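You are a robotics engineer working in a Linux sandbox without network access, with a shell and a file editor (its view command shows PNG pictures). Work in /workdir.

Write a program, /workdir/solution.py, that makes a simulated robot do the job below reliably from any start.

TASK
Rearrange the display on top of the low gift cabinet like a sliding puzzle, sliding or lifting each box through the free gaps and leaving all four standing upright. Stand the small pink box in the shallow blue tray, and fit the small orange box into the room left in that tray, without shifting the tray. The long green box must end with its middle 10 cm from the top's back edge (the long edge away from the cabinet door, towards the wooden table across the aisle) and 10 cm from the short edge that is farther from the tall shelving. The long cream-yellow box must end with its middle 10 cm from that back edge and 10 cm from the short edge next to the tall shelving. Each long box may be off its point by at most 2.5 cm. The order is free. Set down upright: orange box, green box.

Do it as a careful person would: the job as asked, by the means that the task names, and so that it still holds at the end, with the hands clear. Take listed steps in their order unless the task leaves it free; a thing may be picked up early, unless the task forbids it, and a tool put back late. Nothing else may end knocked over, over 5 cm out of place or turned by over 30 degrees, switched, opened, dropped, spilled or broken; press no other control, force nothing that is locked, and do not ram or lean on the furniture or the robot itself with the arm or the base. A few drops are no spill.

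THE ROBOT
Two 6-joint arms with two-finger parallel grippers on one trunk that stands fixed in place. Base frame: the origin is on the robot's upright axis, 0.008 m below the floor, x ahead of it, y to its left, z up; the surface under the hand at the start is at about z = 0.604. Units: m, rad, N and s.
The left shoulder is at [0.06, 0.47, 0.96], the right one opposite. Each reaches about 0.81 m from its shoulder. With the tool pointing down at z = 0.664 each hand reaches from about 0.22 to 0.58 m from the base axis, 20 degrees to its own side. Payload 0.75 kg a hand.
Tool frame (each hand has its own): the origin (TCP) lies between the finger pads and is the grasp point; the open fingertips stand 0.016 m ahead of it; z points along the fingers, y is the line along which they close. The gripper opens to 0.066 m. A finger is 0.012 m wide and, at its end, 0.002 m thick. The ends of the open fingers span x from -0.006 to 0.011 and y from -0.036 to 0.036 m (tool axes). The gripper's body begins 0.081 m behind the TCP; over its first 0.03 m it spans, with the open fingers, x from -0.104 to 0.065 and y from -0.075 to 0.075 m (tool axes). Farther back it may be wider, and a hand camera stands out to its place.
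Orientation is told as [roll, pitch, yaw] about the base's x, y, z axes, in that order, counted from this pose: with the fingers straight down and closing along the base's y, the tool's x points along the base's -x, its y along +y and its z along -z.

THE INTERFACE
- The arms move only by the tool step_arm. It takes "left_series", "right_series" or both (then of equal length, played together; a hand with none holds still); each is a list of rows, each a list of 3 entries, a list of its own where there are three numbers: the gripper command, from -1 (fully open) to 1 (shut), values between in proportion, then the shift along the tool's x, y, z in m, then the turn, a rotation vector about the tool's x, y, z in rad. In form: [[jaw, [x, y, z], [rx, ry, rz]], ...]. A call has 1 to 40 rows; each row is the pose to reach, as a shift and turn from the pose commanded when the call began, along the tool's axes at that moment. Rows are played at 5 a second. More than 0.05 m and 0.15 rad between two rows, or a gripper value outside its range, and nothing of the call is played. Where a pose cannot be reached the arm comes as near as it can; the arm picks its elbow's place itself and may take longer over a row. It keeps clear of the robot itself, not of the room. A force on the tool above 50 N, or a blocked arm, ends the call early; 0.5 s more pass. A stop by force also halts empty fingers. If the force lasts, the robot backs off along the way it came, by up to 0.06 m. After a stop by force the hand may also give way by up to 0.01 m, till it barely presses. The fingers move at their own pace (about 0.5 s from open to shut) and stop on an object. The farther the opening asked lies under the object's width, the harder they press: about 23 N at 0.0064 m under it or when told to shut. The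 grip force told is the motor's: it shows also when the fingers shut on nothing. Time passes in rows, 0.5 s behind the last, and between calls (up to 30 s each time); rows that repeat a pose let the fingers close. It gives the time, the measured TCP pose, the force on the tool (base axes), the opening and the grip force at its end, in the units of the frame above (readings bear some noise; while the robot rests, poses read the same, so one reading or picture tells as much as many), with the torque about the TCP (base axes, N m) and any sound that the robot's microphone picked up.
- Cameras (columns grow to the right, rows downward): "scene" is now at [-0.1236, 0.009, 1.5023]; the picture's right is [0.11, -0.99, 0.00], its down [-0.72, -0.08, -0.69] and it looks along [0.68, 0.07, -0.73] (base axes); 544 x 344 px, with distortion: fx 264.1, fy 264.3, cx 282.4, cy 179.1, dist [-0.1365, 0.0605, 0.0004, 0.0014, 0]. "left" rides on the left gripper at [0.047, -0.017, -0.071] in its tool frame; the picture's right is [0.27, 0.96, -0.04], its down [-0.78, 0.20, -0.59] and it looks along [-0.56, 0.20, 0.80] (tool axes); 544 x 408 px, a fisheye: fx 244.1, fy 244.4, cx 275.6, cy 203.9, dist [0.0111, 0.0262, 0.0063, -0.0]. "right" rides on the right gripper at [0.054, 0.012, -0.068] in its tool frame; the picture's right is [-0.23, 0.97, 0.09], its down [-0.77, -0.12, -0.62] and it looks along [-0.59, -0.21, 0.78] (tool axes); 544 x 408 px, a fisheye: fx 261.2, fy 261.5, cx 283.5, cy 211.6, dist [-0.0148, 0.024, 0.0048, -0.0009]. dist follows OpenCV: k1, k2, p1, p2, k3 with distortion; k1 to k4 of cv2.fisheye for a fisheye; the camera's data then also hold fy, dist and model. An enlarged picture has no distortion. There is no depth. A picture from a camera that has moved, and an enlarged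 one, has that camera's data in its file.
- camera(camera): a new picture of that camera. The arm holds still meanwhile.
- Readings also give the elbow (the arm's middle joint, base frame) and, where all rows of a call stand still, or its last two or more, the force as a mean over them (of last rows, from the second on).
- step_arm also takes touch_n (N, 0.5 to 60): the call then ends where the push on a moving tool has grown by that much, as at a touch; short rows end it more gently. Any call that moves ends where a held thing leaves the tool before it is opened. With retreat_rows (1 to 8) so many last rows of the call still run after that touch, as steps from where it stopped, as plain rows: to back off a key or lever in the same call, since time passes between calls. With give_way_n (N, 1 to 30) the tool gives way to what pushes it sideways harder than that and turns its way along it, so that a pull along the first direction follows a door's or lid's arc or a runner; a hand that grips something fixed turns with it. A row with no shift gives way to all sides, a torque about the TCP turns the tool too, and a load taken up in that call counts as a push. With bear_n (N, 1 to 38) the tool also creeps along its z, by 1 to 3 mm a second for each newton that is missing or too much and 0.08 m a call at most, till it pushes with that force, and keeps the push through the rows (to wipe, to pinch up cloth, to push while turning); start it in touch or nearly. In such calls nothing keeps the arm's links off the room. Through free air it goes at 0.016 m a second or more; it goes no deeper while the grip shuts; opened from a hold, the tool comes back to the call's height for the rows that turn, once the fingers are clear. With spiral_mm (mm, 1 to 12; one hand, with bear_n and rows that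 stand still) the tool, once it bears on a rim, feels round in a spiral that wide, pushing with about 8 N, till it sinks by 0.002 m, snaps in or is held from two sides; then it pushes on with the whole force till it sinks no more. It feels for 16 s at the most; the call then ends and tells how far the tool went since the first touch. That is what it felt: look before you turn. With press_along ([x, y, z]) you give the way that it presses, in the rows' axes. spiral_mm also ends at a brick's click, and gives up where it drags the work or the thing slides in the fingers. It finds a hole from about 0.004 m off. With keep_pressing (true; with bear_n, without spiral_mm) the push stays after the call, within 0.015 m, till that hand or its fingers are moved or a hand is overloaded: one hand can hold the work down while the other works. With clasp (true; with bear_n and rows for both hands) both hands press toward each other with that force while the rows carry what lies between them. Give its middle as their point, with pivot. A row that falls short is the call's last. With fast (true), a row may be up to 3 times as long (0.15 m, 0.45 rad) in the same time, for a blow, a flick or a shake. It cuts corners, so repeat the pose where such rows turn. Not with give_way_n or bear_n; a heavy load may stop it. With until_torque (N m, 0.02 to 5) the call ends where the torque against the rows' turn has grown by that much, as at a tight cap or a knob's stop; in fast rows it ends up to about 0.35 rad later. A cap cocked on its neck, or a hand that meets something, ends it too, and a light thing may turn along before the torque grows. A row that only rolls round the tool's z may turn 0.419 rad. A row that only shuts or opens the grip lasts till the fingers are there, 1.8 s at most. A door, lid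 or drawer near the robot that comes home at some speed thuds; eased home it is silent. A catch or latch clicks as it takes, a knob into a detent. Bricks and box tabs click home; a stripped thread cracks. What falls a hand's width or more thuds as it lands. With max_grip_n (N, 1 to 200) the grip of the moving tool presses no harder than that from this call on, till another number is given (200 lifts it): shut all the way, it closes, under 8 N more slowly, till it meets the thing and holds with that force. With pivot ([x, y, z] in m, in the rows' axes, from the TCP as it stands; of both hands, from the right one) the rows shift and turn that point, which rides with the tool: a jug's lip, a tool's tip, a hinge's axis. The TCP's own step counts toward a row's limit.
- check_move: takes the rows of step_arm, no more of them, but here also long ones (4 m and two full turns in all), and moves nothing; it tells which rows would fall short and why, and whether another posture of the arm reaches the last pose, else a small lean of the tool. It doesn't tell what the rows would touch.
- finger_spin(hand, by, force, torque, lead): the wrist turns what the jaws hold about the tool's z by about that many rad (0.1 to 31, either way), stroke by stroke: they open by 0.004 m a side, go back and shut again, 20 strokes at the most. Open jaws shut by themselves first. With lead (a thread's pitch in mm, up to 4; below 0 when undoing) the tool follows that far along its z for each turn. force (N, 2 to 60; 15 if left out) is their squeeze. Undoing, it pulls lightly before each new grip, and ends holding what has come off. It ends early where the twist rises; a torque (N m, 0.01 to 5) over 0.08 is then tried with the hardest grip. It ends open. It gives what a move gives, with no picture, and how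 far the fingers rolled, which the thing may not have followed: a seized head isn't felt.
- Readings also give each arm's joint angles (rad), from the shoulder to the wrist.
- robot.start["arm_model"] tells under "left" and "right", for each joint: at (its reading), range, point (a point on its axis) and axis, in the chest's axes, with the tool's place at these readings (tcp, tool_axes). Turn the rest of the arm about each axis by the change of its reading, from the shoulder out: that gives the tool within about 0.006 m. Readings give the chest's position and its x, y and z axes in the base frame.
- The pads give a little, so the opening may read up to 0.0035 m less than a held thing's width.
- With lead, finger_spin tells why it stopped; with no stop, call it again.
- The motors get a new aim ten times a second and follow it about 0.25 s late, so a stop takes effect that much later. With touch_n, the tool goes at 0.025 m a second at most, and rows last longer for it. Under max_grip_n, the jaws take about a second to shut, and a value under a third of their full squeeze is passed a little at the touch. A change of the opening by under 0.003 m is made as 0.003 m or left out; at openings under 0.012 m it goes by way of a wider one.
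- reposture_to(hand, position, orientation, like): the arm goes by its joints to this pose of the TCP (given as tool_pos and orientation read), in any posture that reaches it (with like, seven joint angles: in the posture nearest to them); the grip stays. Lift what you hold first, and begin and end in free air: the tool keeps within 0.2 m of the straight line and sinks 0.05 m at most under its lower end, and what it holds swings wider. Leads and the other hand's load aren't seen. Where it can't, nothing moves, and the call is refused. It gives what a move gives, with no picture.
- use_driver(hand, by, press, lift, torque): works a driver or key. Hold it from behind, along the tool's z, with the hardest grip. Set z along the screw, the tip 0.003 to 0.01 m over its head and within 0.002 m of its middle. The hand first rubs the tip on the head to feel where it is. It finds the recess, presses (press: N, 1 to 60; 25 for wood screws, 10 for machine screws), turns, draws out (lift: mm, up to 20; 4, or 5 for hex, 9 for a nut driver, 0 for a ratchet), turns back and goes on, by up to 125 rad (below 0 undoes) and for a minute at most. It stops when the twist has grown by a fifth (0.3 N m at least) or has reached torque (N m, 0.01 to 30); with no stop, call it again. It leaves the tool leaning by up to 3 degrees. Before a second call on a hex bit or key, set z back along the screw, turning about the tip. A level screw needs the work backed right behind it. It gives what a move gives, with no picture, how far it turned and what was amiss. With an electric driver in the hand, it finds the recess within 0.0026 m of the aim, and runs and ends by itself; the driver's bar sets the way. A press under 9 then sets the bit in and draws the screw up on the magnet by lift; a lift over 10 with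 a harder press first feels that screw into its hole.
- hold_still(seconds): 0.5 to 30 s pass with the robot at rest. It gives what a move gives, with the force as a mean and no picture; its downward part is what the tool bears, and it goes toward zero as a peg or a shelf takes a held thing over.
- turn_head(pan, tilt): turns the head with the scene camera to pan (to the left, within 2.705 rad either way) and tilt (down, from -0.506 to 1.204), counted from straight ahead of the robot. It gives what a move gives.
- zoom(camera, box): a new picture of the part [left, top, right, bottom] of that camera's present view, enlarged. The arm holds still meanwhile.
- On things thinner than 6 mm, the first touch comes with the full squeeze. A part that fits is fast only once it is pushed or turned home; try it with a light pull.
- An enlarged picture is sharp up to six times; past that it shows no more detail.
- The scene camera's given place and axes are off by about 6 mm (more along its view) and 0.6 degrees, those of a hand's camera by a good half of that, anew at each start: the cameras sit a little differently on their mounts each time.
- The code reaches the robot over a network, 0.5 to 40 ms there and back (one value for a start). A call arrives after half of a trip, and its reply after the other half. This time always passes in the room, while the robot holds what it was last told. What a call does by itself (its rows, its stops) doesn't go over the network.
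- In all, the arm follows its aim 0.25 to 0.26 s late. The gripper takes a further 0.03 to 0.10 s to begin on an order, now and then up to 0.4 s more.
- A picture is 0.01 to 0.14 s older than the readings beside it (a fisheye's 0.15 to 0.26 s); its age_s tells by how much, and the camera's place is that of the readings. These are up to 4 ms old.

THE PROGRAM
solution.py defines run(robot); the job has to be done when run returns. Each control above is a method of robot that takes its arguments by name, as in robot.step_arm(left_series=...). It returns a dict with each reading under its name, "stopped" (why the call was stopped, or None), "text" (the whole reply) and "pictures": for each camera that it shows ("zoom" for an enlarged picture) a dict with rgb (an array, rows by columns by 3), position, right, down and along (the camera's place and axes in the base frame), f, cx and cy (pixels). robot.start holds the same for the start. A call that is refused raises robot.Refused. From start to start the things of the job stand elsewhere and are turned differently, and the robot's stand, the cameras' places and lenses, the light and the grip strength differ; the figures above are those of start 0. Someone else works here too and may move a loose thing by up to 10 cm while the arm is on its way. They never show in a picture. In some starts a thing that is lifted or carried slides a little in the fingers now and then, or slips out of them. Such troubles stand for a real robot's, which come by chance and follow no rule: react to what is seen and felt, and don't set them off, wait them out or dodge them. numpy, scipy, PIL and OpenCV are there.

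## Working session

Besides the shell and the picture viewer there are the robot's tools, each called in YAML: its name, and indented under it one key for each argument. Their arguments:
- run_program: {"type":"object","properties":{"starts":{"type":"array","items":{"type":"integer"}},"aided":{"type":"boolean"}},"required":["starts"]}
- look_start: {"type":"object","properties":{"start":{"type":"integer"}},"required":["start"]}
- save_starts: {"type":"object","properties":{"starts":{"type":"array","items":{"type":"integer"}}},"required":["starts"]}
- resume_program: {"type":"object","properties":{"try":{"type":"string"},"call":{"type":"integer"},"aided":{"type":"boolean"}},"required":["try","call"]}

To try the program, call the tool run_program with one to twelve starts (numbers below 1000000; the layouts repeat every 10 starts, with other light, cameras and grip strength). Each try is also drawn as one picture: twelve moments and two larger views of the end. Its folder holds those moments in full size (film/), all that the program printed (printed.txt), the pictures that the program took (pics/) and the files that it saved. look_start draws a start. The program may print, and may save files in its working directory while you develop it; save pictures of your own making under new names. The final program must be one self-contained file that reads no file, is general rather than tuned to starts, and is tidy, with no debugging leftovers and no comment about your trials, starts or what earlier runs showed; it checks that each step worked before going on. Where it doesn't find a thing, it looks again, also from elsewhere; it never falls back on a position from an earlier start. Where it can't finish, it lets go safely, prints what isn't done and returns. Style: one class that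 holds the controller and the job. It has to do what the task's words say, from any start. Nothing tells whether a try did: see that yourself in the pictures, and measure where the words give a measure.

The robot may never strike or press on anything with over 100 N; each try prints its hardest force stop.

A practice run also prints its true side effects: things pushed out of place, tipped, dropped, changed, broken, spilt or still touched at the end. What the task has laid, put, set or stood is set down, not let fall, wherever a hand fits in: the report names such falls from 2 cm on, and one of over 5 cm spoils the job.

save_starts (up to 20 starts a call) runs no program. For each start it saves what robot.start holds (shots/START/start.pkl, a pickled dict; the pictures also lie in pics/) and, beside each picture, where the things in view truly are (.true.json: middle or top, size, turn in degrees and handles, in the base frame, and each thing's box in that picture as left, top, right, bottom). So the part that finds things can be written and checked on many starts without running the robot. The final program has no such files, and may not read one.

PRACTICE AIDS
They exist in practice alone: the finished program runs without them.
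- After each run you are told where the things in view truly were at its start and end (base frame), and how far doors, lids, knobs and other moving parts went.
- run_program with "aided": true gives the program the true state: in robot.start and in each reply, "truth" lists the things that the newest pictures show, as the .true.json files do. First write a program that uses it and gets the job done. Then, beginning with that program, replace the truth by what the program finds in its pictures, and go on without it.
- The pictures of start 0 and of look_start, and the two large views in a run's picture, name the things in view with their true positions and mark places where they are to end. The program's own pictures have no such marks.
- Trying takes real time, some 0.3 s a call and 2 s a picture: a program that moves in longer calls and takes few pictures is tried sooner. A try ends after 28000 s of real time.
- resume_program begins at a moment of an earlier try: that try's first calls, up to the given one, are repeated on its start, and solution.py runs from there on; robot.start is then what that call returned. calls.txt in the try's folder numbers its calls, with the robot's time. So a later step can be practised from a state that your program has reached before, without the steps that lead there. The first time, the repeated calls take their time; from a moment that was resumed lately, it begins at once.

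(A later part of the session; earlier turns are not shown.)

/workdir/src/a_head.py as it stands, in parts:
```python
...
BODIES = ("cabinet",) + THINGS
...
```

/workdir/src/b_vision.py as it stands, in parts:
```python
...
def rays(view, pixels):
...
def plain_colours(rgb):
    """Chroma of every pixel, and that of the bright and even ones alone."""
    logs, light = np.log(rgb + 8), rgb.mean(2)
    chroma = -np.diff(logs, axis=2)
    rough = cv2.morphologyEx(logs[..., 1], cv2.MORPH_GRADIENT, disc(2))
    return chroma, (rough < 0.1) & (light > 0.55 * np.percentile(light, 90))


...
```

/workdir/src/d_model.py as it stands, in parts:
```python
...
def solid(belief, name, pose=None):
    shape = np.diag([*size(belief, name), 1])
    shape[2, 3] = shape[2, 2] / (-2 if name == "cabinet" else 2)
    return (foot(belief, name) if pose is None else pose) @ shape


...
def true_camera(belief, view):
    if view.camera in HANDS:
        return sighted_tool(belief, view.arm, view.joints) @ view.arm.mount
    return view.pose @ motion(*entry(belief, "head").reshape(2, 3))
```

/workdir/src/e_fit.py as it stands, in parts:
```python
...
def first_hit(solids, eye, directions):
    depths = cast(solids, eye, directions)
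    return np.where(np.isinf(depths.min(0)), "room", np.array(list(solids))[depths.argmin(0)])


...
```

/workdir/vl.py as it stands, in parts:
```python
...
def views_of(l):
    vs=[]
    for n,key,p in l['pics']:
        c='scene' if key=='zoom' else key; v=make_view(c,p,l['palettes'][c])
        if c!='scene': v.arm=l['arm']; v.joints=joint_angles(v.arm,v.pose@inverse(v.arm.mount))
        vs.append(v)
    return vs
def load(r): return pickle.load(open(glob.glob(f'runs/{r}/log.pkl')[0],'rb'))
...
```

```bash
cd /workdir && cat src/g_job.py src/z_dev.py
```

```text
# ---------------------------------------------------------------- the job

GRIP_FORCE = 8.0
MOST_STEPS, MOST_TROUBLES = 80, 12


class DisplayJob:
    """Looks, chooses a move, takes one step of it and looks again, till every box is in its place."""

    def __init__(self, robot):
        self.robot, self.reading = robot, robot.start
        self.arms = [make_arm(robot.start, hand) for hand in HANDS]
        self.active = None
        self.belief = first_belief()
        self.surveyed, self.missing = False, []
        self.zoom_box = None
        self.samples = {camera: [picture] for camera, picture in robot.start["pictures"].items()}
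        self.palettes = {camera: find_palette(pictures) for camera, pictures in self.samples.items()}

    # ---- moving

    def act(self, control, **arguments):
        self.reading = getattr(self.robot, control)(**arguments)
        if self.belief.held:
            held = self.belief.held
            held.joints, held.gap = self.joints(held.arm), self.gap(held.arm)
        if self.reading["stopped"]:
            if self.active:
                self.active.command = read_tool(self.reading, self.active.hand)
            raise RuntimeError(f"{control} stopped: {self.reading['stopped']}")

    def joints(self, arm):
        return joint_angles(arm, read_tool(self.reading, arm.hand))

    def tool(self, arm):
        return sighted_tool(self.belief, arm, self.joints(arm)) @ tip_frame(self.belief, arm)

    def gap(self, arm):
        return self.reading[arm.hand + "_finger_gap"]

    def play(self, arm, commands):
        for first in range(0, len(commands), 40):
            part = commands[first:first + 40]
            rows = [[arm.jaw, step[:3, 3].tolist(), rotvec(step).tolist()] for step in inverse(arm.command) @ part]
            self.act("step_arm", max_grip_n=GRIP_FORCE, **{arm.hand + "_series": rows})
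            arm.command = part[-1]

    def set_jaws(self, arm, gap):
        arm.jaw = float(np.clip(1 - gap / 0.033, -1, 1))
        self.play(arm, np.array([arm.command] * (2 if gap else 5)))

    def drive(self, arm, path, free=True):
        """Follows a path of joint readings, leading the joints through their friction; in free air, learns the leads."""
        ways = [np.zeros(3)]
        for step in np.diff([self.joints(arm), *path], axis=0):
            ways.append(np.clip(ways[-1] + step[:3] / 0.003, -1, 1))
        shares = (1 + np.array(ways)[1:, None] * [[-1], [1]]) / 2
        reach = np.linalg.norm((tool_pose(arm, path) @ frame(z=-0.1))[:, :2, 3] - arm.shoulder[:2], axis=1)
        load = 1000 * np.prod(SIZES[self.belief.held.name]) if self.belief.held else 0
        commands = path.copy()
        commands[:, :3] += np.sum(shares * arm.leads, 1)
        commands[:, 1] -= shares[..., 1] @ SAG_BY_REACH * reach + shares[..., 1] @ SAG_BY_LOAD * load
        commands = np.minimum(commands, arm.limits[1])
        self.play(arm, tool_pose(arm, np.vstack([commands, commands[[-1, -1]]])))
        if free:
            aim, *nudged = tool_pose(arm, path[-1] + 1e-4 * np.eye(4, 6, -1))[:, :3, 3]
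            lag = 1e-4 * (aim - read_tool(self.reading, arm.hand)[:3, 3]) @ np.linalg.pinv(nudged - aim)
            arm.leads += 0.5 * shares[-1] * np.clip(lag, -0.01, 0.01)

    def swing(self, arm, joints):
        """A long move in free air."""
        start, end = self.joints(arm), np.clip(joints, *arm.limits)
        count = 2 + int(np.linalg.norm((end - start) / (0.06, 0.06, 0.07, 0.08, 0.08, 0.1)))
        while True:
            path = start + easing(count)[:, None] * (end - start)
            distance, angle = apart(tool_pose(arm, path[1:]), tool_pose(arm, path[:-1]))
            if distance.max() < 0.04 and angle.max() < 0.135:
                return self.drive(arm, path)
            count += 1

    def glide(self, arm, *targets, free=True):
        """Takes the true tool along straight lines through these poses."""
        poses = [self.tool(arm)]
        for target in targets:
            start, step = poses[-1], inverse(poses[-1]) @ target
            distance, angle = apart(start, target)
            poses += [start @ motion(share * step[:3, 3], share * rotvec(step))
                      for share in easing(1 + int(max(distance / 0.014, angle / 0.075)))]
        self.drive(arm, np.clip(joints_for(self.belief, arm, np.array(poses[1:])), *arm.limits), free)

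    def reach(self, arm, *targets):
        """Glides, and corrects till the tool rests on the last pose."""
        self.glide(arm, *targets)
        for allowed in (0.002, 0.0025, 0.003):
            if apart(self.tool(arm), targets[-1])[0] < allowed:
                return
            self.glide(arm, targets[-1])
        if apart(self.tool(arm), targets[-1])[0] > 0.007:
            raise RuntimeError(f"the {arm.hand} hand doesn't get to its aim")

    def reposture(self, arm, pose):
        """Goes by the joints, after which the arm's commanded pose is known again."""
        self.act("reposture_to", hand=arm.hand, position=pose[:3, 3].tolist(),
                 orientation=Rotation.from_matrix((pose @ DOWN)[:3, :3]).as_euler("xyz").tolist(),
                 like=self.reading[arm.hand + "_joint angles"])
        arm.command, arm.leads = pose, np.array(LEADS)

    def use(self, arm):
        """Makes this arm, or none, the one that is out over the cabinet."""
        if self.active and self.active is not arm:
            self.swing(self.active, self.active.rest)
        self.active = arm

    # ---- seeing

    def view(self, camera, box=None, sample=True):
        reply = self.robot.zoom(camera=camera, box=box) if box else self.robot.camera(camera=camera)
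        picture = reply["pictures"]["zoom" if box else camera]
        if sample and len(self.samples[camera]) < 3:
            self.samples[camera].append(picture)
            self.palettes[camera] = find_palette(self.samples[camera])
        return make_view(camera, picture, self.palettes[camera])

    def hand_view(self, arm):
        view = self.view(arm.hand, sample=arm is self.active)
        view.arm, view.joints = arm, joint_angles(arm, view.pose @ inverse(arm.mount))
        shift = None if self.belief.held else fingertip_shift(view, arm.mount, self.gap(arm))
        if shift is not None:
            arm.tip_shifts.append(shift)
        return view

    def face(self, point):
        """Turns the head to a point and gives its whole view."""
        x, y, z = point - self.robot.start["pictures"]["scene"]["position"]
        self.act("turn_head", pan=float(np.arctan2(y, x)), tilt=float(min(np.arctan2(-z, np.hypot(x, y)), 1.2)))
        return self.view("scene", sample=self.zoom_box is None)

    def watch_cabinet(self):
        view = self.face(foot(self.belief, "cabinet")[:3, 3])
        corners = lattice((-0.56, 0.56), (-0.6, 0.6), (0.45, 0.7))
        pixels = project(view, carry(inverse(view.pose) @ solid(self.belief, "cabinet"), corners))
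        pixels = np.clip(pixels, 0, view.rgb.shape[1::-1]).astype(int)
        self.zoom_box = pixels.min(0).tolist() + pixels.max(0).tolist()

    def clutter(self, turned):
        """How busy the place looks where the shelving stands if the cabinet is turned so."""
        points = carry(shelving(self.belief, turned), lattice(*np.linspace((-0.42, -0.4, -0.8), (0.3, 0.4, 0), 12).T))
        view = self.face(points.mean(0))
        rough = cv2.morphologyEx(np.log(view.rgb[..., 1] + 8), cv2.MORPH_GRADIENT, disc(3)) > 0.15
        rough = np.float32(rough) * (1 - cv2.dilate(view.robot, disc(6)))
        pixels = project(view, carry(inverse(view.pose), points))
        return ndimage.map_coordinates(rough, pixels.T[::-1], order=0).mean()

    def survey(self):
        """Finds the cabinet, the things on it and its end that is next to the shelving."""
        for arm in self.arms:
            self.hand_view(arm)
            self.reposture(arm, tool_pose(arm, arm.rest))
            self.hand_view(arm)
        for turn in (0, 0.5, -0.5, 1.0, -1.0):
            ahead = frame(yaw=self.robot.start["head pan, tilt"][0] + turn) @ frame(0.5, 0, top_height(self.belief))
            places = lattice(np.arange(0.25, 0.85, 0.025), np.arange(-0.8, 0.8, 0.025))
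            self.belief = search(first_belief(), [self.face(ahead[:3, 3])], "cabinet", places)[0]
            for _ in range(2):
                self.watch_cabinet()
                views = [self.view("scene", self.zoom_box)]
                for name in BODIES:
                    self.belief = search(self.belief, views, name, places_on_top(self.belief))[0]
            edges = fit(self.belief, views, (7, 4, 2, 1), BODIES)[1]
            if support(edges, "cabinet")[1] > 0.7 and support(edges)[1] > 0.6:
                break
        else:
            raise RuntimeError("the cabinet wasn't found")
        if self.clutter(np.pi) > self.clutter(0):
            entry(self.belief, "cabinet")[3] += np.pi
        self.watch_cabinet()
        self.look()
        self.surveyed = True

    def look(self):
        """Updates the belief from the head's and the active hand's picture; tells whether all is as it was."""
        views = [self.view("scene", self.zoom_box)] + [self.hand_view(arm) for arm in self.arms if arm is self.active]
        self.belief, moved, self.missing = track(self.belief, views)
        return not moved and not self.missing

    def look_around(self):
        """Seeks what is missing: with the arms out of the way, then with each hand's camera over the cabinet."""
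        self.withdraw()
        self.watch_cabinet()
        self.look()
        for arm in self.arms:
            if self.missing:
                x, y, _ = foot(self.belief, "cabinet")[:3, 3] - arm.shoulder
                self.use(arm)
                self.swing(arm, np.array([np.arctan2(y, x), 0.3, 1.7, 0, 1.5, 0]))
                self.look()

    # ---- handling

    def check_scene(self):
        if not self.look():
            raise RuntimeError("something isn't where it was")

    def holding(self):
        held = self.belief.held
        return bool(held) and 0.6 < held.gap / held.width < 1.1

    def check_hold(self):
        if self.belief.held and not self.holding():
            raise RuntimeError(f"the {self.belief.held.name} box isn't in the fingers")

    def pick(self, move):
        """Comes down on a box in two stages, with a look after each, and lifts it."""
        def over(height):
            return foot(self.belief, name) @ frame(z=height) @ move.grasp

        arm, name, width = move.arm, move.name, size(self.belief, move.name)[1]
        self.set_jaws(arm, width + 0.015)
        for heights in ([0.055], [0.045, 0]):
            self.reach(arm, *map(over, heights))
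            self.check_scene()
        if apart(self.tool(arm), over(0))[0] > 0.0025:
            self.reach(arm, over(0))
        grip = inverse(sighted_tool(self.belief, arm, self.joints(arm))) @ foot(self.belief, name)
        self.belief.held = SimpleNamespace(name=name, arm=arm, joints=self.joints(arm), grip=grip, gap=width, width=width)
        assume(self.belief, name, 0, [0.002] * 3 + [0.03] * 3)
        self.set_jaws(arm, 0)
        self.check_hold()
        self.glide(arm, frame(z=CARRY) @ self.tool(arm))

    def put(self, move):
        """Lowers the held box to just above its goal, looks once more and sets it down."""
        goal = inverse(foot(self.belief, move.anchor)) @ frame(*move.goal)
        self.reach(move.arm, *frame(z=(0.02, 0.009)) @ frame(*move.goal) @ move.grasp)
        self.check_hold()
        self.check_scene()
        self.set_down(foot(self.belief, move.anchor) @ goal)

    def set_down(self, place):
        """Lowers the held box till the hand no longer follows, lets go and rises."""
        arm = self.belief.held.arm
        pose = place @ held_grasp(self.belief)
        self.reach(arm, frame(z=0.005) @ pose)
        for depth in np.arange(0.002, 0.016, 0.003):
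            self.glide(arm, frame(z=-depth) @ pose, free=False)
            if self.tool(arm)[2, 3] > pose[2, 3] - depth + 0.0015:
                break
        self.let_go()
        self.glide(arm, *frame(z=(0.02, HOVER)) @ self.tool(arm))

    def let_go(self):
        held = self.belief.held
        x, y, _, yaw = spot_of(self.belief, held.name)
        assume(self.belief, held.name, (x, y, ground(self.belief, held.name, (x, y)), yaw, 0, 0),
               (0.005, 0.005, 0.001, 0.05, 0, 0))
        loosen(self.belief, held.name + " size", (0, 0.04, 0))
        self.belief.held = None
        self.set_jaws(held.arm, held.width + 0.012)

    def step(self, move):
        """Takes the next step of a move: to the box, up with it, to its goal or down with it."""
        self.use(move.arm)
        if self.belief.held:
            aim = frame(*move.route[-1]) @ move.grasp
        else:
            aim = frame(z=HOVER) @ foot(self.belief, move.name) @ move.grasp
        distance, angle = apart(self.tool(move.arm), aim)
        there = distance < 0.025 and angle < 0.2
        if self.belief.held and there:
            self.put(move)
        elif self.belief.held:
            self.glide(move.arm, *frame(*move.route.T) @ move.grasp)
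        elif there:
            self.pick(move)
        else:
            self.swing(move.arm, joints_for(self.belief, move.arm, aim))
        self.check_hold()
        self.look()

    def recover(self):
        """After a trouble: opens a hand that has lost its box, rises into free air and looks afresh."""
        arm = self.active
        if self.belief.held and not self.holding():
            self.let_go()
        if arm:
            if self.belief.held:
                rise = top_height(self.belief) + CARRY - foot(self.belief, self.belief.held.name)[2, 3]
            else:
                rise = top_height(self.belief) + SIZES["pink"][2] + HOVER - self.tool(arm)[2, 3]
            self.glide(arm, frame(z=max(rise, 0)) @ self.tool(arm), free=False)
            self.reposture(arm, arm.command)
        self.look()

    def withdraw(self):
        """Sets down what is held where it is, and draws the arm back."""
        if self.belief.held:
            x, y, _, yaw = spot_of(self.belief, self.belief.held.name)
            self.set_down(frame(x, y, top_height(self.belief) + ground(self.belief, self.belief.held.name, (x, y)), yaw))
        self.use(None)

    def advance(self):
        """Does the next thing; tells whether there may be more to do."""
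        if self.missing and not self.belief.held:
            self.look_around()
            return not self.missing
        moves = plan(self.belief, self.arms, only_aside=bool(self.missing))
        if moves:
            self.step(moves[0])
        elif self.active:
            self.withdraw()
            self.look()
        else:
            return False
        return True

    def run(self):
        troubles, troubled = 0, False
        for _ in range(MOST_STEPS):
            try:
                if not self.surveyed:
                    self.survey()
                elif troubled:
                    self.recover()
                elif troubles >= MOST_TROUBLES or not self.advance():
                    break
                troubled = False
            except (RuntimeError, self.robot.Refused) as trouble:
                print("Trouble:", trouble)
                troubles, troubled = troubles + 1, True
                if troubles > (MOST_TROUBLES if self.surveyed else 1):
                    break
        self.finish()

    def finish(self):
        try:
            self.withdraw()
        except (RuntimeError, self.robot.Refused) as trouble:
            print("The hand may not be clear:", trouble)
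        for name in self.missing:
            print(f"Not found: the {name}{' box' * (name in BOXES)}.")
        for name in misplaced(self.belief) if self.surveyed else BOXES:
            print(f"Not done: the {name} box doesn't stand in its place.")


def run(robot):
    DisplayJob(robot).run()


# ================================================================ development wrapper
import pickle, time, traceback, copy
np.set_printoptions(precision=1, suppress=True, linewidth=250)
_NAME = {'gift': 'cabinet', 'jelly': 'pink', 'coin': 'tray', 'pudding': 'orange', 'butter': 'cream', 'matcha': 'green'}


class _Spy:
    def __init__(self, robot):
        self._r, self.start, self.Refused, self.n, self.truth, self.pics, self.time = robot, robot.start, robot.Refused, 0, {}, [], 0

    def __getattr__(self, name):
        def call(**k):
            self.n += 1
            r = getattr(self._r, name)(**k)
            self.time = r.get('time', self.time)
            for t in r.get('truth', []):
                if t['name'].split()[0] in _NAME and 'door' not in t['name']: self.truth[_NAME[t['name'].split()[0]]] = t
            for key, p in r['pictures'].items(): self.pics.append((self.n, key, p))
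            for line in r['text'].split('\n'):
                if 'time' in r and not line.startswith(('left', 'right', 'time', 'chest', 'head')): print('   TEXT', self.n, line)
            return r
        return call


class _Dev(DisplayJob):
    log = []
    drives = []

    def look(self):
        before = copy.deepcopy(self.belief); n = len(self.robot.pics); t = time.process_time()
        global track
        plain = track
        def spy(b, views):
            r = plain(b, views); self.edges = fit(r[0], views, (1,), BODIES)[1]; self.moved = r[1]; return r
        track = spy
        try: out = super().look()
        finally: track = plain
        b, T = self.belief, self.robot.truth
        self.log.append(dict(n=self.robot.n, before=before, after=copy.deepcopy(b), pics=self.robot.pics[n:], palettes=copy.deepcopy(self.palettes), arm=copy.deepcopy(self.active), truth=dict(T), reading={k: v for k, v in self.reading.items() if k != 'pictures'}))
        s = ' '.join('%s %d/%d' % (k[:3], 100 * support(self.edges, k)[1], support(self.edges, k)[0]) for k in BODIES)
        extra = ''
        if self.active:
            extra = ' hand %d/%d slack %s' % (100 * support(self.edges, None, self.active.hand)[1], support(self.edges, None, self.active.hand)[0], entry(b, self.active.hand + ' slack') * 1e3)
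        if b.held:
            g = held_grasp(b); extra += ' HELD %s depth %.1f lean %.1f side %.1f twist %.1f gap %.1f' % (g[:2, 3] * 1e3, (size(b, b.held.name)[2] - g[2, 3]) * 1e3, np.degrees(np.arcsin(g[2, 0])), np.degrees(g[2, 1]), np.degrees(g[0, 1]), 1e3 * (b.held.gap - b.held.width))
        print('  look%d #%d t%.0f cpu%.1f' % (len(self.log) - 1, self.robot.n, self.robot.time, time.process_time() - t), s, extra, '' if out else 'MOVED %s MISSING %s' % (self.moved, self.missing), self.errors())
        return out

    def errors(self):
        b, T, out = self.belief, self.robot.truth, ''
        if len(T) < 6: return out
        base = frame(*T['cabinet']['top'], np.radians(T['cabinet']['yaw']))
        d = {n: solid(b, n)[:3, 3] - T[n]['centre'] for n in THINGS}; m = np.median(list(d.values()), 0)
        for n in THINGS:
            if np.abs(d[n] - m).max() > 0.004 or T[n]['tilt'] > 2: out += ' ERR %s %s tilt %s' % (n, (d[n] - m) * 1e3, T[n]['tilt'])
        return out

    def drive(self, arm, path, free=True):
        q0, leads = self.joints(arm), arm.leads.copy()
        super().drive(arm, path, free)
        e = tool_pose(arm, self.joints(arm)) - tool_pose(arm, path[-1])
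        self.drives.append(dict(n=self.robot.n, hand=arm.hand, q0=q0, path=path, q=self.joints(arm), cmd=joint_angles(arm, arm.command), leads=leads, free=free, held=self.belief.held and self.belief.held.name))
        print('      drive #%d' % self.robot.n, arm.hand[0], len(path), '' if free else 'DOWN', 'err', e[:3, 3] * 1e3, 'dq', (path[-1] - self.joints(arm)) * 1e3, 'F', self.reading[arm.hand + '_force'])

    def set_jaws(self, arm, gap):
        super().set_jaws(arm, gap)
        print('      jaws #%d %.1f -> %.1f, %.1f N' % (self.robot.n, gap * 1e3, self.gap(arm) * 1e3, self.reading[arm.hand + '_grasp_force']))

    def clutter(self, turned):
        c = super().clutter(turned); print('clutter', round(turned, 2), round(float(c), 3)); return c

    def step(self, m):
        print('STEP', m.name, 'DETOUR' * m.detour, m.arm.hand, 'held' if self.belief.held else 'free', 'lean %.0f' % np.degrees(np.arcsin(m.grasp[2, 0])), 'grasp', m.grasp[:3, 3] * 1e3, 'goal', m.goal[:3] * 1e3, '%.0f' % np.degrees(m.goal[3]), 'vias', len(m.route) - 2, 'cost %.2f' % m.cost)
        super().step(m)


def run(robot):
    job = _Dev(_Spy(robot)); t = time.time()
    try:
        job.run()
    except BaseException:
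        print(traceback.format_exc()[-600:])
    b = job.belief
    print('END real %.0f cpu %.0f' % (time.time() - t, time.process_time()), 'tips', [(len(a.tip_shifts), tip_frame(b, a)[:3, 3] * 1e3, entry(b, a.hand + ' mount')[:3] * -1e3) for a in job.arms])
    pickle.dump(dict(looks=job.log, drives=job.drives, start=robot.start, pics=job.robot.pics[:12]), open('log.pkl', 'wb'))
```

```bash
cd /workdir && ls runs | tail -15 && cat vl.py dev.py ed.py && cat t9.py t10.py
```

```text
011_start0
012_start0
012_start3
012_start4
012_start7
013_start10
013_start11
013_start12
013_start13
013_start14
013_start15
013_start16
013_start17
013_start18
013_start19
"""vl.py run look... : overlay of the stored belief on that look's pictures"""
from dev import *
def views_of(l):
    vs=[]
    for n,key,p in l['pics']:
        c='scene' if key=='zoom' else key; v=make_view(c,p,l['palettes'][c])
        if c!='scene': v.arm=l['arm']; v.joints=joint_angles(v.arm,v.pose@inverse(v.arm.mount))
        vs.append(v)
    return vs
def load(r): return pickle.load(open(glob.glob(f'runs/{r}/log.pkl')[0],'rb'))
if __name__=='__main__':
    ims=[]; maps='-m' in sys.argv; L=None
    for a in sys.argv[1:]:
        if a[0]=='-': continue
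        if 'start' in a: L=load(a); continue
        l=L['looks'][int(a)]; vs=views_of(l)
        if '-r' in sys.argv: b,ed,mv=track(l['before'],vs); print(a,mv,[(n,'%d %.2f'%support(ed,n)) for n in BODIES])
        else: b,ed=fit(l['after'],vs,(1,),l['after'].found)
        for v in vs:
            ims.append(draw(v,ed,1 if maps or len(sys.argv)>5 else 1.4))
            if maps: ims.append(show(v))
    mont(ims,'pics/a.png',4 if len(ims)>4 else 2,0.85 if len(ims)>8 else 1)
import glob,pickle,sys,time
for _f in sorted(glob.glob('src/[a-y]_*.py')): exec(compile(open(_f).read(),_f,'exec'))
from mont import mont
np.set_printoptions(precision=1,suppress=True,linewidth=220)
col={'cabinet':(150,110,60),'pink':(255,0,200),'tray':(0,100,255),'orange':(255,60,0),'cream':(255,255,0),'green':(0,180,0),'room':(200,200,200)}
NAME={'gift':'cabinet','jelly':'pink','coin':'tray','pudding':'orange','butter':'cream','matcha':'green'}
def show(v): return np.clip(sum(v.maps[n][...,None]*np.array(c) for n,c in col.items()),0,255).astype(np.uint8)
def tru(T): return {NAME[t['name'].split()[0]]:t for t in T if t['name'].split()[0] in NAME and 'door' not in t['name']}
def draw(v,edges,k=1.5):
    im=cv2.resize(v.rgb.astype(np.uint8),None,fx=k,fy=k,interpolation=cv2.INTER_CUBIC)
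    for e in edges:
        if e.view is v:
            for p,t,o,c in zip(e.pixels,e.trust,e.open,e.crease):
                if o: cv2.circle(im,tuple(int(x) for x in ((p+.5)*k*16-8)),16,((0,255,255) if c else (0,0,0)) if t>.5 else (255,0,0),-1,cv2.LINE_AA,4)
    return im
def err(b,T,n):
    t=T[n]; f=foot(b,n); c=t['top'] if n=='cabinet' else np.array(t['centre'])-(0,0,t['size'][2]/2)
    return np.r_[(f[:3,3]-c)*1e3,wrap(np.degrees(heading(f))-t['yaw'],180)]
def true_belief(T):
    b=first_belief(); s=T['cabinet']['size'][0]/.56
    entry(b,'scale')[:]=s-1; entry(b,'floor')[:]=T['cabinet']['top'][2]-FLOOR-.61*s
    for n,t in T.items(): entry(b,n)[:]=(*t.get('centre',t.get('top'))[:2],0,np.radians(t['yaw']),0,0)
    b.found=list(BODIES); return b
def sub(f,*pairs):
    import glob
    p=glob.glob(f'/workdir/src/{f}_*.py')[0]; s=open(p).read()
    for a,b in zip(pairs[::2],pairs[1::2]):
        assert s.count(a)==1,(s.count(a),a)
        s=s.replace(a,b)
    open(p,'w').write(s)
from vl import *
np.set_printoptions(precision=2)
for r in sys.argv[1:]:
    if r[0]=='-': continue
    L=load(r); S=[];C=[];t=time.time()
    for k,l in enumerate(L['looks']):
        vs=views_of(l)
        if '-t' in sys.argv:
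            b,mv,ms=track(l['before'],vs)
            if mv or ms: print(r,k,mv,ms)
        else: b=l['after']
        ed=fit(b,vs,(2,1),BODIES)[1]
        S.append([support(ed,n)[1] for n in BODIES]); C.append([(x+8)/(a+8) for a,x in [cover(b,vs,n) for n in THINGS]])
    print(r,'%.1fs'%((time.time()-t)/len(S)),'support',np.mean(S,0),np.min(S,0),'cover',np.mean(C,0),np.min(C,0),np.argmin(C,0))
from vl import *
import copy
R=np.random.default_rng(int(sys.argv[1])); ok=0; N=0
for r in sys.argv[2:]:
    L=load(r)
    for k,l in enumerate(L['looks']):
        hov=k and k+1<len(L["looks"]) and l["arm"] and not l["before"].held and not L["looks"][k-1]["before"].held
        if not hov: continue
        vs=views_of(l); b=copy.deepcopy(l['before']); n=min(BOXES,key=lambda n: apart(foot(b,n),l["arm"].command)[0]); d=R.uniform(.01,.1); a=R.uniform(0,7)
        entry(b,n)[[0,1,3]]+=(d*np.cos(a),d*np.sin(a),R.normal()*.2)
        b,mv,ms=track(b,vs); E={m:1e3*np.abs(carry(solid(b,m),RING).mean(0)-carry(solid(l['after'],m),RING).mean(0)).max() for m in THINGS}
        q=vs[-1].joints if len(vs)>1 else None
        te=0 if q is None else 1e3*apart(sighted_tool(b,l['arm'],q),sighted_tool(l['after'],l['arm'],q))[0]
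        N+=1
        if max(E.values())>3 or ms or te>2: print(r,k,n,'%d'%(d*1e3),mv,ms,{m:round(e) for m,e in E.items() if e>3},'tool %.1f'%te,'area %d'%cover(l['after'],vs,n)[0],np.array(cover(b,vs,n)),flush=True)
        else: ok+=1
print(ok,N)
```

```bash
cd /workdir && grep -v "drive #\|jaws #" runs/013_start12/printed.txt | cut -c1-260 | head -90
```

```text
clutter 3.14 0.021
clutter 0 0.321
  look0 #21 t16 cpu1.0 cab 97/98 tra 100/39 pin 92/26 ora 50/26 gre 94/70 cre 66/72    ERR orange [-27.8   4.7   0. ] tilt 0
STEP green  left free lean 0 grasp [ 0.   0.  97.5] goal [467.2 319.1 593.2] 94 vias 0 cost 0.52
  look1 #24 t35 cpu2.4 cab 98/147 tra 100/39 pin 82/40 ora 57/26 gre 89/166 cre 66/72  hand 87/166 slack [ 0.   0.  -0.1 -0.2 -0.4  0.2]   ERR orange [-27.9   4.7   0. ] tilt 0
STEP pink  left free lean 20 grasp [ 0.   0.  87.7] goal [491.   65.1 595.8] -14 vias 2 cost 1.83
  look2 #27 t60 cpu2.5 cab 99/179 tra 100/27 pin 81/87 ora 63/77 gre 80/135 cre 74/131  hand 79/363 slack [-0.1  0.1 -0.1 -0.7  0.7  1.4] MOVED ['orange'] MISSING [] 
STEP pink  left free lean 20 grasp [ 0.   0.  87.7] goal [489.7  68.7 595.9] -14 vias 2 cost 1.47
  look3 #31 t68 cpu2.6 cab 99/164 tra 100/34 pin 76/106 ora 63/84 gre 77/146 cre 65/89  hand 74/355 slack [ 0.   0.2  0.  -0.3  1.   1.4]  
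  look4 #34 t72 cpu2.0 cab 98/119 tra 100/35 pin 97/136 ora 75/44 gre 83/129 cre 71/59  hand 87/272 slack [0.  0.4 0.1 0.6 1.6 1.1]  
  look5 #38 t79 cpu1.9 cab 99/121 tra 100/39 pin 92/119 ora 66/74 gre 88/130 cre 65/64  hand 82/283 slack [-0.1 -0.1  0.1 -0.4  1.3  0.3] HELD [-1.7  0.4] depth 17.9 lean 19.4 side 0.1 twist -0.2 gap -5.6  
STEP pink  left held lean 19 grasp [-1.7  0.4 88.4] goal [489.8  68.7 596.1] -14 vias 2 cost 1.11
  look6 #41 t91 cpu1.2 cab 98/162 tra 100/65 pin 87/110 ora 70/47 gre 93/76 cre 77/83  hand 93/252 slack [ 0.  -0.   0.1 -1.6 -0.9 -0.1] HELD [-2.1  0.2] depth 17.6 lean 19.3 side 0.2 twist -0.2 gap -5.6  
STEP pink  left held lean 19 grasp [-2.1  0.2 88.8] goal [489.3  68.5 596. ] -14 vias 0 cost 0.43
  look7 #44 t94 cpu1.3 cab 98/157 tra 98/66 pin 85/107 ora 65/46 gre 93/75 cre 82/73  hand 92/244 slack [ 0.   0.1  0.  -1.  -0.3  0.1] HELD [-2.  -0.3] depth 17.6 lean 19.5 side 0.2 twist -0.2 gap -5.6  
  look8 #51 t103 cpu2.9 cab 98/180 tra 75/77 pin 80/89 ora 67/55 gre 94/73 cre 63/119  hand 79/271 slack [-0.1  0.1 -0.2 -1.  -0.4  0.3]  
STEP green  left free lean 0 grasp [ 0.   0.  98.2] goal [467.  323.8 592.1] 94 vias 0 cost 0.52
  look9 #55 t118 cpu2.0 cab 98/141 tra 96/30 pin 73/34 ora 44/34 gre 89/170 cre 79/63  hand 88/154 slack [ 0.1  0.1 -0.2  1.3 -0.2 -1.1]  
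STEP green  left free lean 0 grasp [ 0.   0.  98.2] goal [467.1 323.9 591.9] 94 vias 0 cost 0.20
  look10 #61 t126 cpu2.0 cab 98/121 tra 96/30 pin 70/34 ora 44/34 gre 88/183 cre 76/63  hand 88/164 slack [-0.1 -0.  -0.4  0.6 -1.6 -0.6]  
  look11 #64 t130 cpu1.8 cab 98/106 tra 100/29 pin 71/35 ora 41/34 gre 84/153 cre 76/63  hand 81/120 slack [ 0.  -0.  -0.5  0.1  0.7 -0.5]  
  look12 #68 t137 cpu1.9 cab 95/108 tra 96/30 pin 71/35 ora 41/34 gre 86/136 cre 77/63  hand 80/103 slack [ 0.2 -0.2 -0.2 -0.8  0.7 -0.3] HELD [0.  0.1] depth 17.7 lean 0.1 side -0.3 twist 0.1 gap -3.3  
STEP green  left held lean 0 grasp [ 0.   0.1 98.7] goal [466.7 324.8 590.8] 94 vias 0 cost 0.12
  look13 #71 t142 cpu2.7 cab 97/119 tra 96/30 pin 71/35 ora 41/34 gre 86/145 cre 77/63  hand 87/116 slack [ 0.2 -0.1  0.  -0.9  0.4  0.1] HELD [-0.6 -0.2] depth 15.0 lean -0.1 side -0.0 twist 0.0 gap -3.3  
STEP green  left held lean -0 grasp [ -0.6  -0.2 101.5] goal [466.8 325.  590.6] 94 vias 0 cost 0.00
  look14 #75 t148 cpu2.0 cab 97/118 tra 96/30 pin 71/35 ora 44/34 gre 86/144 cre 77/63  hand 88/117 slack [-0.  -0.1  0.1 -0.5  0.2 -0.1] HELD [-0.1 -0.1] depth 14.8 lean -0.0 side -0.1 twist -0.0 gap -3.3  
  look15 #82 t157 cpu2.5 cab 97/135 tra 96/33 pin 71/35 ora 58/43 gre 87/168 cre 77/63  hand 90/159 slack [-0.2  0.3 -0.  -1.   0.5  0.3]  
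STEP cream  right free lean 20 grasp [ 0.  0. 98.] goal [493.4 -51.1 590.3] 19 vias 2 cost 1.64
  look16 #86 t174 cpu2.2 cab 95/138 tra 100/80 pin 78/91 ora 28/83 gre 90/73 cre 76/160  hand 75/337 slack [ 0.1 -0.   0.2 -0.9 -0.5 -1. ]  
STEP cream  right free lean 20 grasp [ 0.  0. 98.] goal [493.  -51.9 591.2] 34 vias 2 cost 1.33
  look17 #91 t181 cpu2.4 cab 93/98 tra 98/73 pin 80/115 ora 31/90 gre 90/73 cre 77/180  hand 73/356 slack [ 0.1 -0.1 -0.1 -1.4  1.  -1.1]  
  look18 #95 t187 cpu3.8 cab 93/82 tra 97/70 pin 72/97 ora 55/67 gre 90/73 cre 74/124  hand 74/252 slack [-0.1  0.2  0.3 -1.  -1.4 -0.9] MOVED ['orange'] MISSING []  ERR orange [  6.1   0.2 -31.4] tilt 0
Trouble: something isn't where it was
  look19 #99 t194 cpu2.8 cab 95/144 tra 98/82 pin 78/88 ora 22/67 gre 91/80 cre 71/156  hand 73/322 slack [ 0.3 -0.1  0.1 -0.1  0.4 -0.3]   ERR orange [  5.5   0.  -31.4] tilt 0
STEP cream  right free lean 20 grasp [ 0.   0.  98.1] goal [493.2 -51.8 591.2] 4 vias 2 cost 1.63
  look20 #104 t229 cpu2.3 cab 91/104 tra 100/80 pin 79/115 ora 25/71 gre 90/73 cre 77/181  hand 74/366 slack [-0.   0.  -0.  -1.4 -0.5  0.5]   ERR orange [  5.3   0.  -31.3] tilt 0
  look21 #108 t234 cpu3.5 cab 95/84 tra 95/69 pin 69/93 ora 52/65 gre 90/73 cre 73/128  hand 73/250 slack [-0.1  0.2  0.3 -0.4 -0.7 -0.5]   ERR orange [  6.2   0.  -31.4] tilt 0
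  look22 #112 t242 cpu2.0 cab 93/73 tra 100/69 pin 78/105 ora 26/56 gre 90/73 cre 79/120  hand 71/237 slack [ 0.1 -0.1 -0.1 -1.9  0.6  0.1] HELD [0.6 0.3] depth 15.8 lean 19.9 side 0.4 twist 0.1 gap 0.4   ERR orange [  5.8   0.1 -31.5] tilt 0
STEP cream  right held lean 20 grasp [  0.6   0.3 100.3] goal [493.3 -51.7 591.3] 19 vias 2 cost 0.96
Trouble: row 31 steps farther than a row can; nothing moved
  look23 #117 t256 cpu1.9 cab 94/72 tra 98/71 pin 78/107 ora 32/56 gre 90/73 cre 80/121  hand 73/241 slack [-0.1 -0.2 -0.  -1.8  0.5  0.5] HELD [0.5 0.2] depth 15.9 lean 19.8 side 0.5 twist 0.1 gap 0.4   ERR orange [  5.5   0.1 -31.5] tilt 0
STEP cream  right held lean 20 grasp [  0.5   0.2 100.2] goal [493.4 -51.7 591.3] 19 vias 2 cost 0.96
Trouble: row 30 steps farther than a row can; nothing moved
  look24 #122 t270 cpu1.9 cab 94/73 tra 98/56 pin 78/100 ora 29/57 gre 90/73 cre 81/122  hand 70/220 slack [ 0.  -0.2 -0.2 -1.5  0.5  0.2] HELD [0.8 0.7] depth 15.5 lean 19.7 side 0.6 twist 0.1 gap 0.4   ERR orange [  5.3   0.  -31.5] tilt 0
STEP cream  right held lean 20 grasp [  0.8   0.7 100.6] goal [493.5 -51.7 591.3] 19 vias 2 cost 0.96
Trouble: row 30 steps farther than a row can; nothing moved
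  look25 #127 t285 cpu2.0 cab 94/72 tra 98/71 pin 77/108 ora 31/57 gre 89/73 cre 82/124  hand 74/243 slack [-0.1 -0.2 -0.2 -1.5 -0.1  0.3] HELD [1.  0.7] depth 15.4 lean 19.7 side 0.6 twist 0.1 gap 0.4   ERR orange [  5.1   0.  -31.5] tilt 0
STEP cream  right held lean 20 grasp [  1.    0.7 100.7] goal [493.6 -51.6 591.3] 19 vias 2 cost 0.96
Trouble: row 30 steps farther than a row can; nothing moved
  look26 #132 t300 cpu1.9 cab 94/73 tra 98/71 pin 77/107 ora 31/57 gre 90/73 cre 80/125  hand 73/245 slack [-0.1 -0.2 -0.1 -1.3 -0.   0.4] HELD [1.1 0.7] depth 15.4 lean 19.6 side 0.6 twist 0.1 gap 0.4   ERR orange [  5.    0.  -31.5] tilt 0
STEP cream  right held lean 20 grasp [  1.1   0.7 100.7] goal [493.7 -51.6 591.3] 19 vias 2 cost 0.96
Trouble: row 30 steps farther than a row can; nothing moved
  look27 #137 t313 cpu2.0 cab 94/72 tra 98/71 pin 77/107 ora 29/57 gre 90/73 cre 83/125  hand 73/243 slack [-0.1 -0.2 -0.1 -1.3 -0.   0.4] HELD [1.1 0.8] depth 15.4 lean 19.6 side 0.6 twist 0.1 gap 0.4   ERR orange [  5.    0.  -31.5] tilt 0
STEP cream  right held lean 20 grasp [  1.1   0.8 100.7] goal [493.8 -51.6 591.2] 19 vias 2 cost 0.96
Trouble: row 30 steps farther than a row can; nothing moved
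  look28 #142 t327 cpu2.0 cab 94/72 tra 98/71 pin 78/108 ora 29/57 gre 91/73 cre 82/123  hand 73/242 slack [-0.1 -0.2 -0.2 -1.2 -0.   0.1] HELD [1.  0.7] depth 15.4 lean 19.6 side 0.7 twist 0.1 gap 0.4   ERR orange [  5.    0.  -31.5] tilt 0
STEP cream  right held lean 20 grasp [  1.    0.7 100.7] goal [493.9 -51.6 591.2] 19 vias 2 cost 0.96
Trouble: row 30 steps farther than a row can; nothing moved
  look29 #147 t341 cpu2.0 cab 94/71 tra 98/71 pin 77/108 ora 29/57 gre 90/73 cre 83/125  hand 74/244 slack [-0.1 -0.2 -0.1 -1.2 -0.   0.5] HELD [1.1 0.7] depth 15.4 lean 19.5 side 0.7 twist 0.1 gap 0.4   ERR orange [  5.    0.  -31.5] tilt 0
STEP cream  right held lean 20 grasp [  1.1   0.7 100.7] goal [494.  -51.6 591.2] 19 vias 2 cost 0.96
Trouble: row 30 steps farther than a row can; nothing moved
  look30 #152 t354 cpu2.0 cab 94/71 tra 98/71 pin 77/103 ora 28/57 gre 89/73 cre 82/123  hand 73/237 slack [-0.  -0.2 -0.1 -1.   0.2  0.3] HELD [1.2 0.7] depth 15.4 lean 19.5 side 0.7 twist 0.1 gap 0.4   ERR orange [  5.1   0.  -31.5] tilt 0
STEP cream  right held lean 19 grasp [  1.2   0.7 100.7] goal [494.1 -51.6 591.2] 19 vias 2 cost 0.96
Trouble: row 30 steps farther than a row can; nothing moved
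  look31 #157 t368 cpu2.0 cab 94/71 tra 98/70 pin 77/104 ora 28/57 gre 90/73 cre 81/122  hand 73/236 slack [-0.  -0.1 -0.1 -0.8  0.   0.1] HELD [1.2 0.7] depth 15.3 lean 19.5 side 0.7 twist 0.1 gap 0.4   ERR orange [  5.    0.  -31.5] tilt 0
STEP cream  right held lean 19 grasp [  1.2   0.7 100.7] goal [494.1 -51.6 591.2] 19 vias 2 cost 0.96
Trouble: row 30 steps farther than a row can; nothing moved
  look32 #162 t383 cpu1.9 cab 94/72 tra 98/72 pin 78/107 ora 29/57 gre 89/73 cre 81/124  hand 73/243 slack [-0.  -0.1 -0.1 -0.9  0.   0.3] HELD [1.2 0.7] depth 15.3 lean 19.4 side 0.7 twist 0.1 gap 0.4   ERR orange [  5.    0.  -31.6] tilt 0
STEP cream  right held lean 19 grasp [  1.2   0.7 100.7] goal [494.2 -51.6 591.2] 19 vias 2 cost 0.96
Trouble: row 30 steps farther than a row can; nothing moved
  look33 #167 t396 cpu2.0 cab 94/71 tra 98/72 pin 77/104 ora 28/57 gre 90/73 cre 81/122  hand 73/238 slack [-0.  -0.1 -0.1 -0.7  0.1  0.2] HELD [1.2 0.7] depth 15.3 lean 19.4 side 0.7 twist 0.1 gap 0.4   ERR orange [  5.1   0.  -31.6] tilt 0
Not done: the orange box doesn't stand in its place.
Not done: the cream box doesn't stand in its place.
END real 1067 cpu 258 tips [(7, array([ 2.9, -2.7, -0.1]), array([ 3. , -2.4,  1.8])), (1, array([-0.5,  1.2, -4.2]), array([-1.9,  1.5, -2.6]))]
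```

```bash
cd /workdir && export OMP_NUM_THREADS=1 && python3 vl.py 013_start12 16 17 -m
```

```text
(no output)
```

View /workdir/pics/a.png

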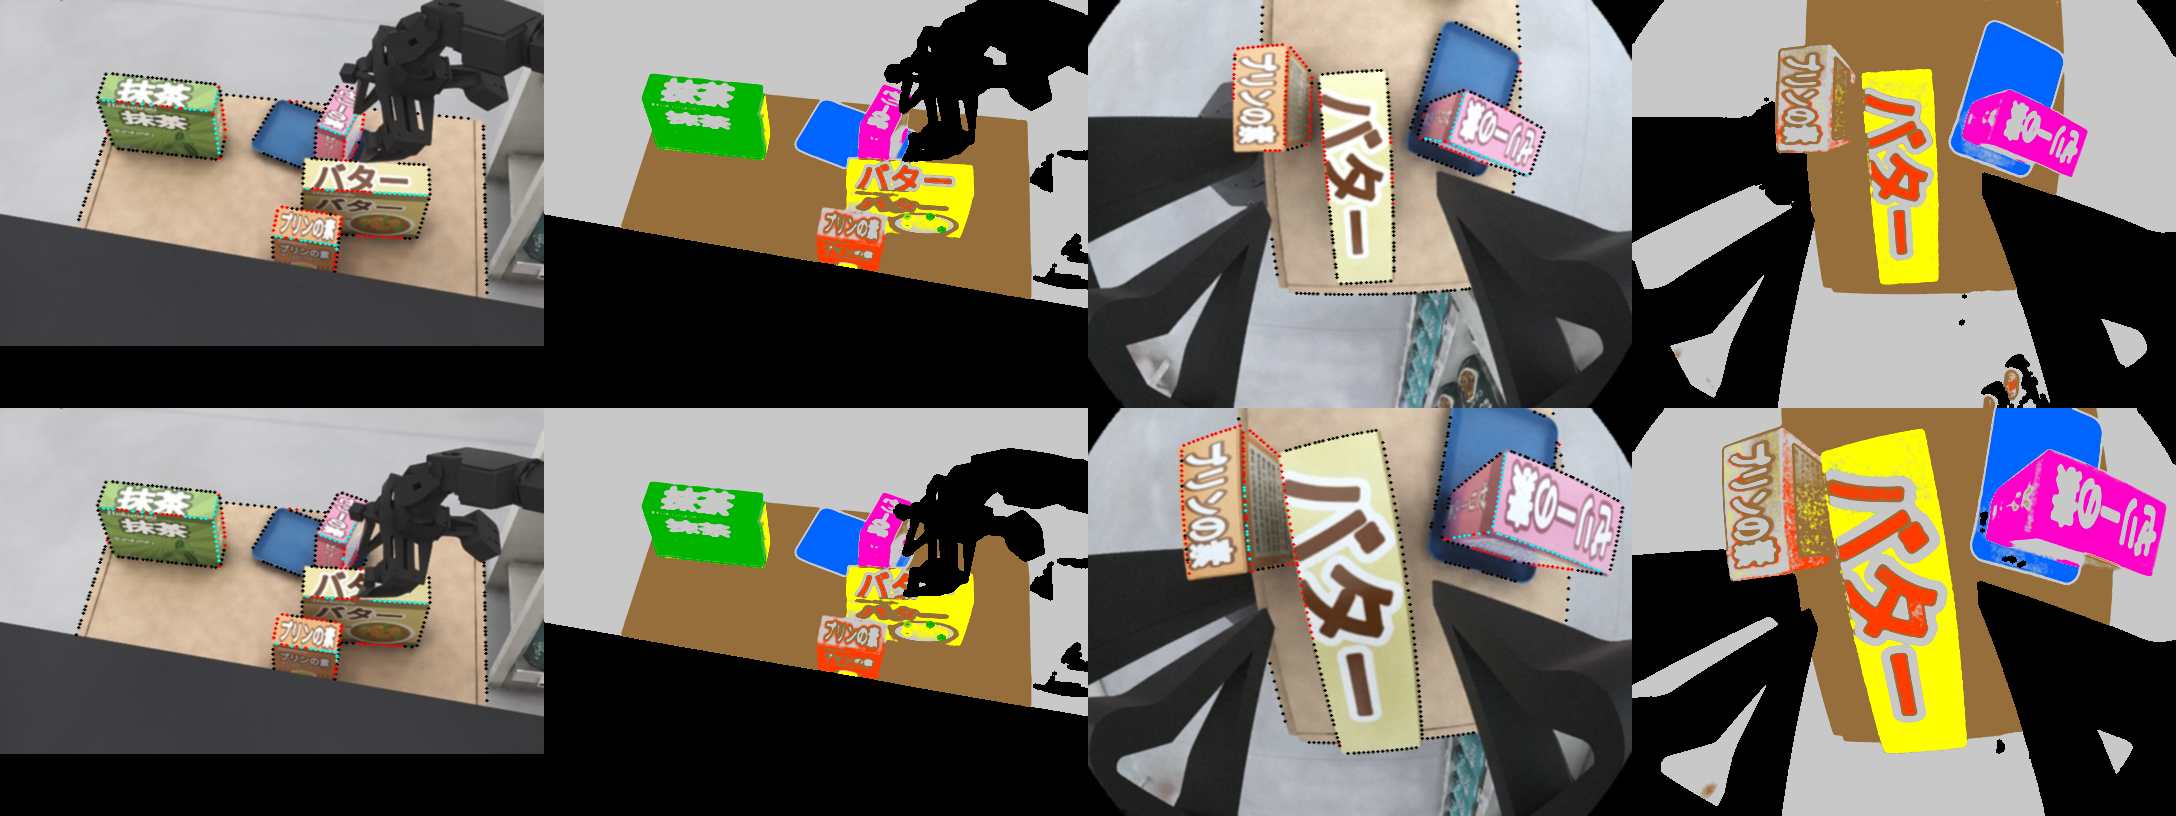

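```bash
cd /workdir && export OMP_NUM_THREADS=1 && cat > t12.py <<'E'
"""chroma of each body per run and camera, from the stored beliefs"""
from vl import *
np.set_printoptions(precision=2)
for r in sys.argv[1:]:
    L=load(r); acc={}
    for k,l in enumerate(L['looks'][:17:2]):
        b=l['after']; S={n:solid(b,n) for n in BODIES}
        for v in views_of(l):
            cells=np.argwhere(v.robot[::4,::4]==0)*4; cam=true_camera(b,v)
            hit=first_hit(S,cam[:3,3],rays(v,cells[:,::-1])@cam[:3,:3].T)
            ch,pl=plain_colours(v.rgb); p=l['palettes'][v.camera]
            for n in BODIES:
                c=cells[hit==n]
                acc.setdefault(v.camera,{}).setdefault(n,[]).append(np.c_[ch[tuple(c.T)]-p.grey,v.rgb.mean(2)[tuple(c.T)]/p.level,v.maps[n][tuple(c.T)]])
    for c in acc:
        p=L['looks'][min(16,len(L['looks'])-1)]['palettes'][c]; s='%s %-5s grey %s wood %s lev %d'%(r[4:],c,p.grey,p.wood,p.level)
        for n in ('cabinet','orange','cream','pink','green'):
            a=np.vstack(acc[c][n])
            s+=' | %s %.2f'%(n[:3],a[:,3].mean() if len(a) else 0)
            a=a[(a[:,2]>.8)&(np.linalg.norm(a[:,:2],axis=1)>.12)]
            if len(a)>50 and n in('orange','cream'):
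                m=np.median(a,0); s+=' h%.0f s%.2f'%(np.degrees(np.arctan2(*(m[:2]-.15*p.wood)[::-1])),np.linalg.norm(m[:2]))
        print(s,flush=True)
E
python3 t12.py 013_start1{0,1,2,3,4,5,6,7,8,9}
```

```text
start10 scene grey [-0.03 -0.05] wood [0.15 0.18] lev 202 | cab 0.98 | ora 0.71 h42 s0.40 | cre 0.55 h79 s0.32 | pin 0.79 | gre 0.67
start10 left  grey [-0.05 -0.02] wood [0.13 0.18] lev 192 | cab 0.93 | ora 0.60 h43 s0.44 | cre 0.68 h73 s0.30 | pin 0.72 | gre 0.54
start10 right grey [-0.1   0.03] wood [0.13 0.21] lev 202 | cab 0.97 | ora 0.45 h48 s0.27 | cre 0.67 h83 s0.40 | pin 0.74 | gre 0.67
start11 scene grey [ 0.05 -0.1 ] wood [0.14 0.21] lev 156 | cab 0.97 | ora 0.71 h42 s0.47 | cre 0.53 h78 s0.38 | pin 0.72 | gre 0.66
start11 left  grey [ 0.01 -0.12] wood [0.16 0.24] lev 159 | cab 0.97 | ora 0.64 h41 s0.50 | cre 0.88 h78 s0.40 | pin 0.78 | gre 0.59
start11 right grey [-0.05 -0.1 ] wood [0.16 0.23] lev 157 | cab 0.99 | ora 0.79 | cre 0.44 h78 s0.36 | pin 0.00 | gre 0.00
start12 scene grey [ 0.01 -0.01] wood [0.1  0.16] lev 208 | cab 0.98 | ora 0.43 h54 s0.38 | cre 0.52 h88 s0.23 | pin 0.66 | gre 0.72
start12 left  grey [ 0.02 -0.01] wood [0.11 0.16] lev 201 | cab 0.98 | ora 0.61 h50 s0.36 | cre 0.41 h83 s0.26 | pin 0.73 | gre 0.63
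start12 right grey [-0.02 -0.04] wood [0.12 0.17] lev 197 | cab 0.97 | ora 0.06 h56 s0.32 | cre 0.46 h90 s0.24 | pin 0.68 | gre 0.00
start13 scene grey [-0.03  0.03] wood [0.13 0.15] lev 182 | cab 0.98 | ora 0.54 h28 s0.36 | cre 0.24 h70 s0.27 | pin 0.81 | gre 0.72
start13 left  grey [-0.01  0.07] wood [0.11 0.22] lev 220 | cab 0.97 | ora 0.00 | cre 0.00 | pin 0.65 | gre 0.58
start13 right grey [ 0.1  -0.01] wood [0.15 0.2 ] lev 161 | cab 0.96 | ora 0.69 h38 s0.45 | cre 0.39 h77 s0.29 | pin 0.84 | gre 0.75
start14 scene grey [-0.05  0.07] wood [0.17 0.22] lev 136 | cab 0.98 | ora 0.61 h39 s0.34 | cre 0.48 h78 s0.30 | pin 0.59 | gre 0.44
start14 left  grey [-0.01  0.03] wood [0.13 0.2 ] lev 178 | cab 0.98 | ora 0.46 h51 s0.43 | cre 0.59 h83 s0.30 | pin 0.70 | gre 0.77
start15 scene grey [-0.02  0.08] wood [0.16 0.21] lev 139 | cab 0.98 | ora 0.66 h28 s0.40 | cre 0.43 h73 s0.33 | pin 0.58 | gre 0.65
start15 left  grey [-0.01  0.03] wood [0.14 0.2 ] lev 148 | cab 0.98 | ora 0.68 h32 s0.44 | cre 0.32 h69 s0.33 | pin 0.79 | gre 0.42
start16 scene grey [-0.05 -0.01] wood [0.15 0.23] lev 157 | cab 0.98 | ora 0.43 h46 s0.39 | cre 0.49 h81 s0.31 | pin 0.89 | gre 0.45
start16 right grey [ 0.03 -0.04] wood [0.16 0.21] lev 160 | cab 0.94 | ora 0.70 h47 s0.46 | cre 0.54 h75 s0.29 | pin 0.71 | gre 0.72
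start17 scene grey [-0.09  0.08] wood [0.16 0.21] lev 163 | cab 0.98 | ora 0.53 h48 s0.36 | cre 0.59 h68 s0.28 | pin 0.79 | gre 0.67
start17 left  grey [0.06 0.  ] wood [0.13 0.18] lev 185 | cab 0.97 | ora 0.00 | cre 0.00 | pin 0.73 | gre 0.62
start17 right grey [-0.02  0.  ] wood [0.13 0.16] lev 193 | cab 0.98 | ora 0.51 h46 s0.27 | cre 0.45 h84 s0.22 | pin 0.61 | gre 0.77
start18 scene grey [-0.01  0.02] wood [0.12 0.21] lev 188 | cab 0.98 | ora 0.64 h51 s0.37 | cre 0.50 h82 s0.28 | pin 0.77 | gre 0.75
start18 left  grey [0.01 0.  ] wood [0.12 0.25] lev 180 | cab 0.98 | ora 0.76 | cre 0.00 | pin 0.50 | gre 0.58
start18 right grey [-0.01  0.08] wood [0.12 0.26] lev 201 | cab 0.98 | ora 0.36 h61 s0.44 | cre 0.41 h78 s0.32 | pin 0.62 | gre 0.81
start19 scene grey [-0.02 -0.06] wood [0.17 0.19] lev 193 | cab 0.96 | ora 0.46 h47 s0.46 | cre 0.64 h82 s0.32 | pin 0.78 | gre 0.70
start19 left  grey [0.11 0.07] wood [0.13 0.16] lev 189 | cab 0.98 | ora 0.41 h47 s0.41 | cre 0.00 | pin 0.68 | gre 0.62
start19 right grey [-0.06  0.03] wood [0.17 0.21] lev 162 | cab 0.98 | ora 0.38 h42 s0.30 | cre 0.45 h83 s0.29 | pin 0.49 | gre 0.98
```

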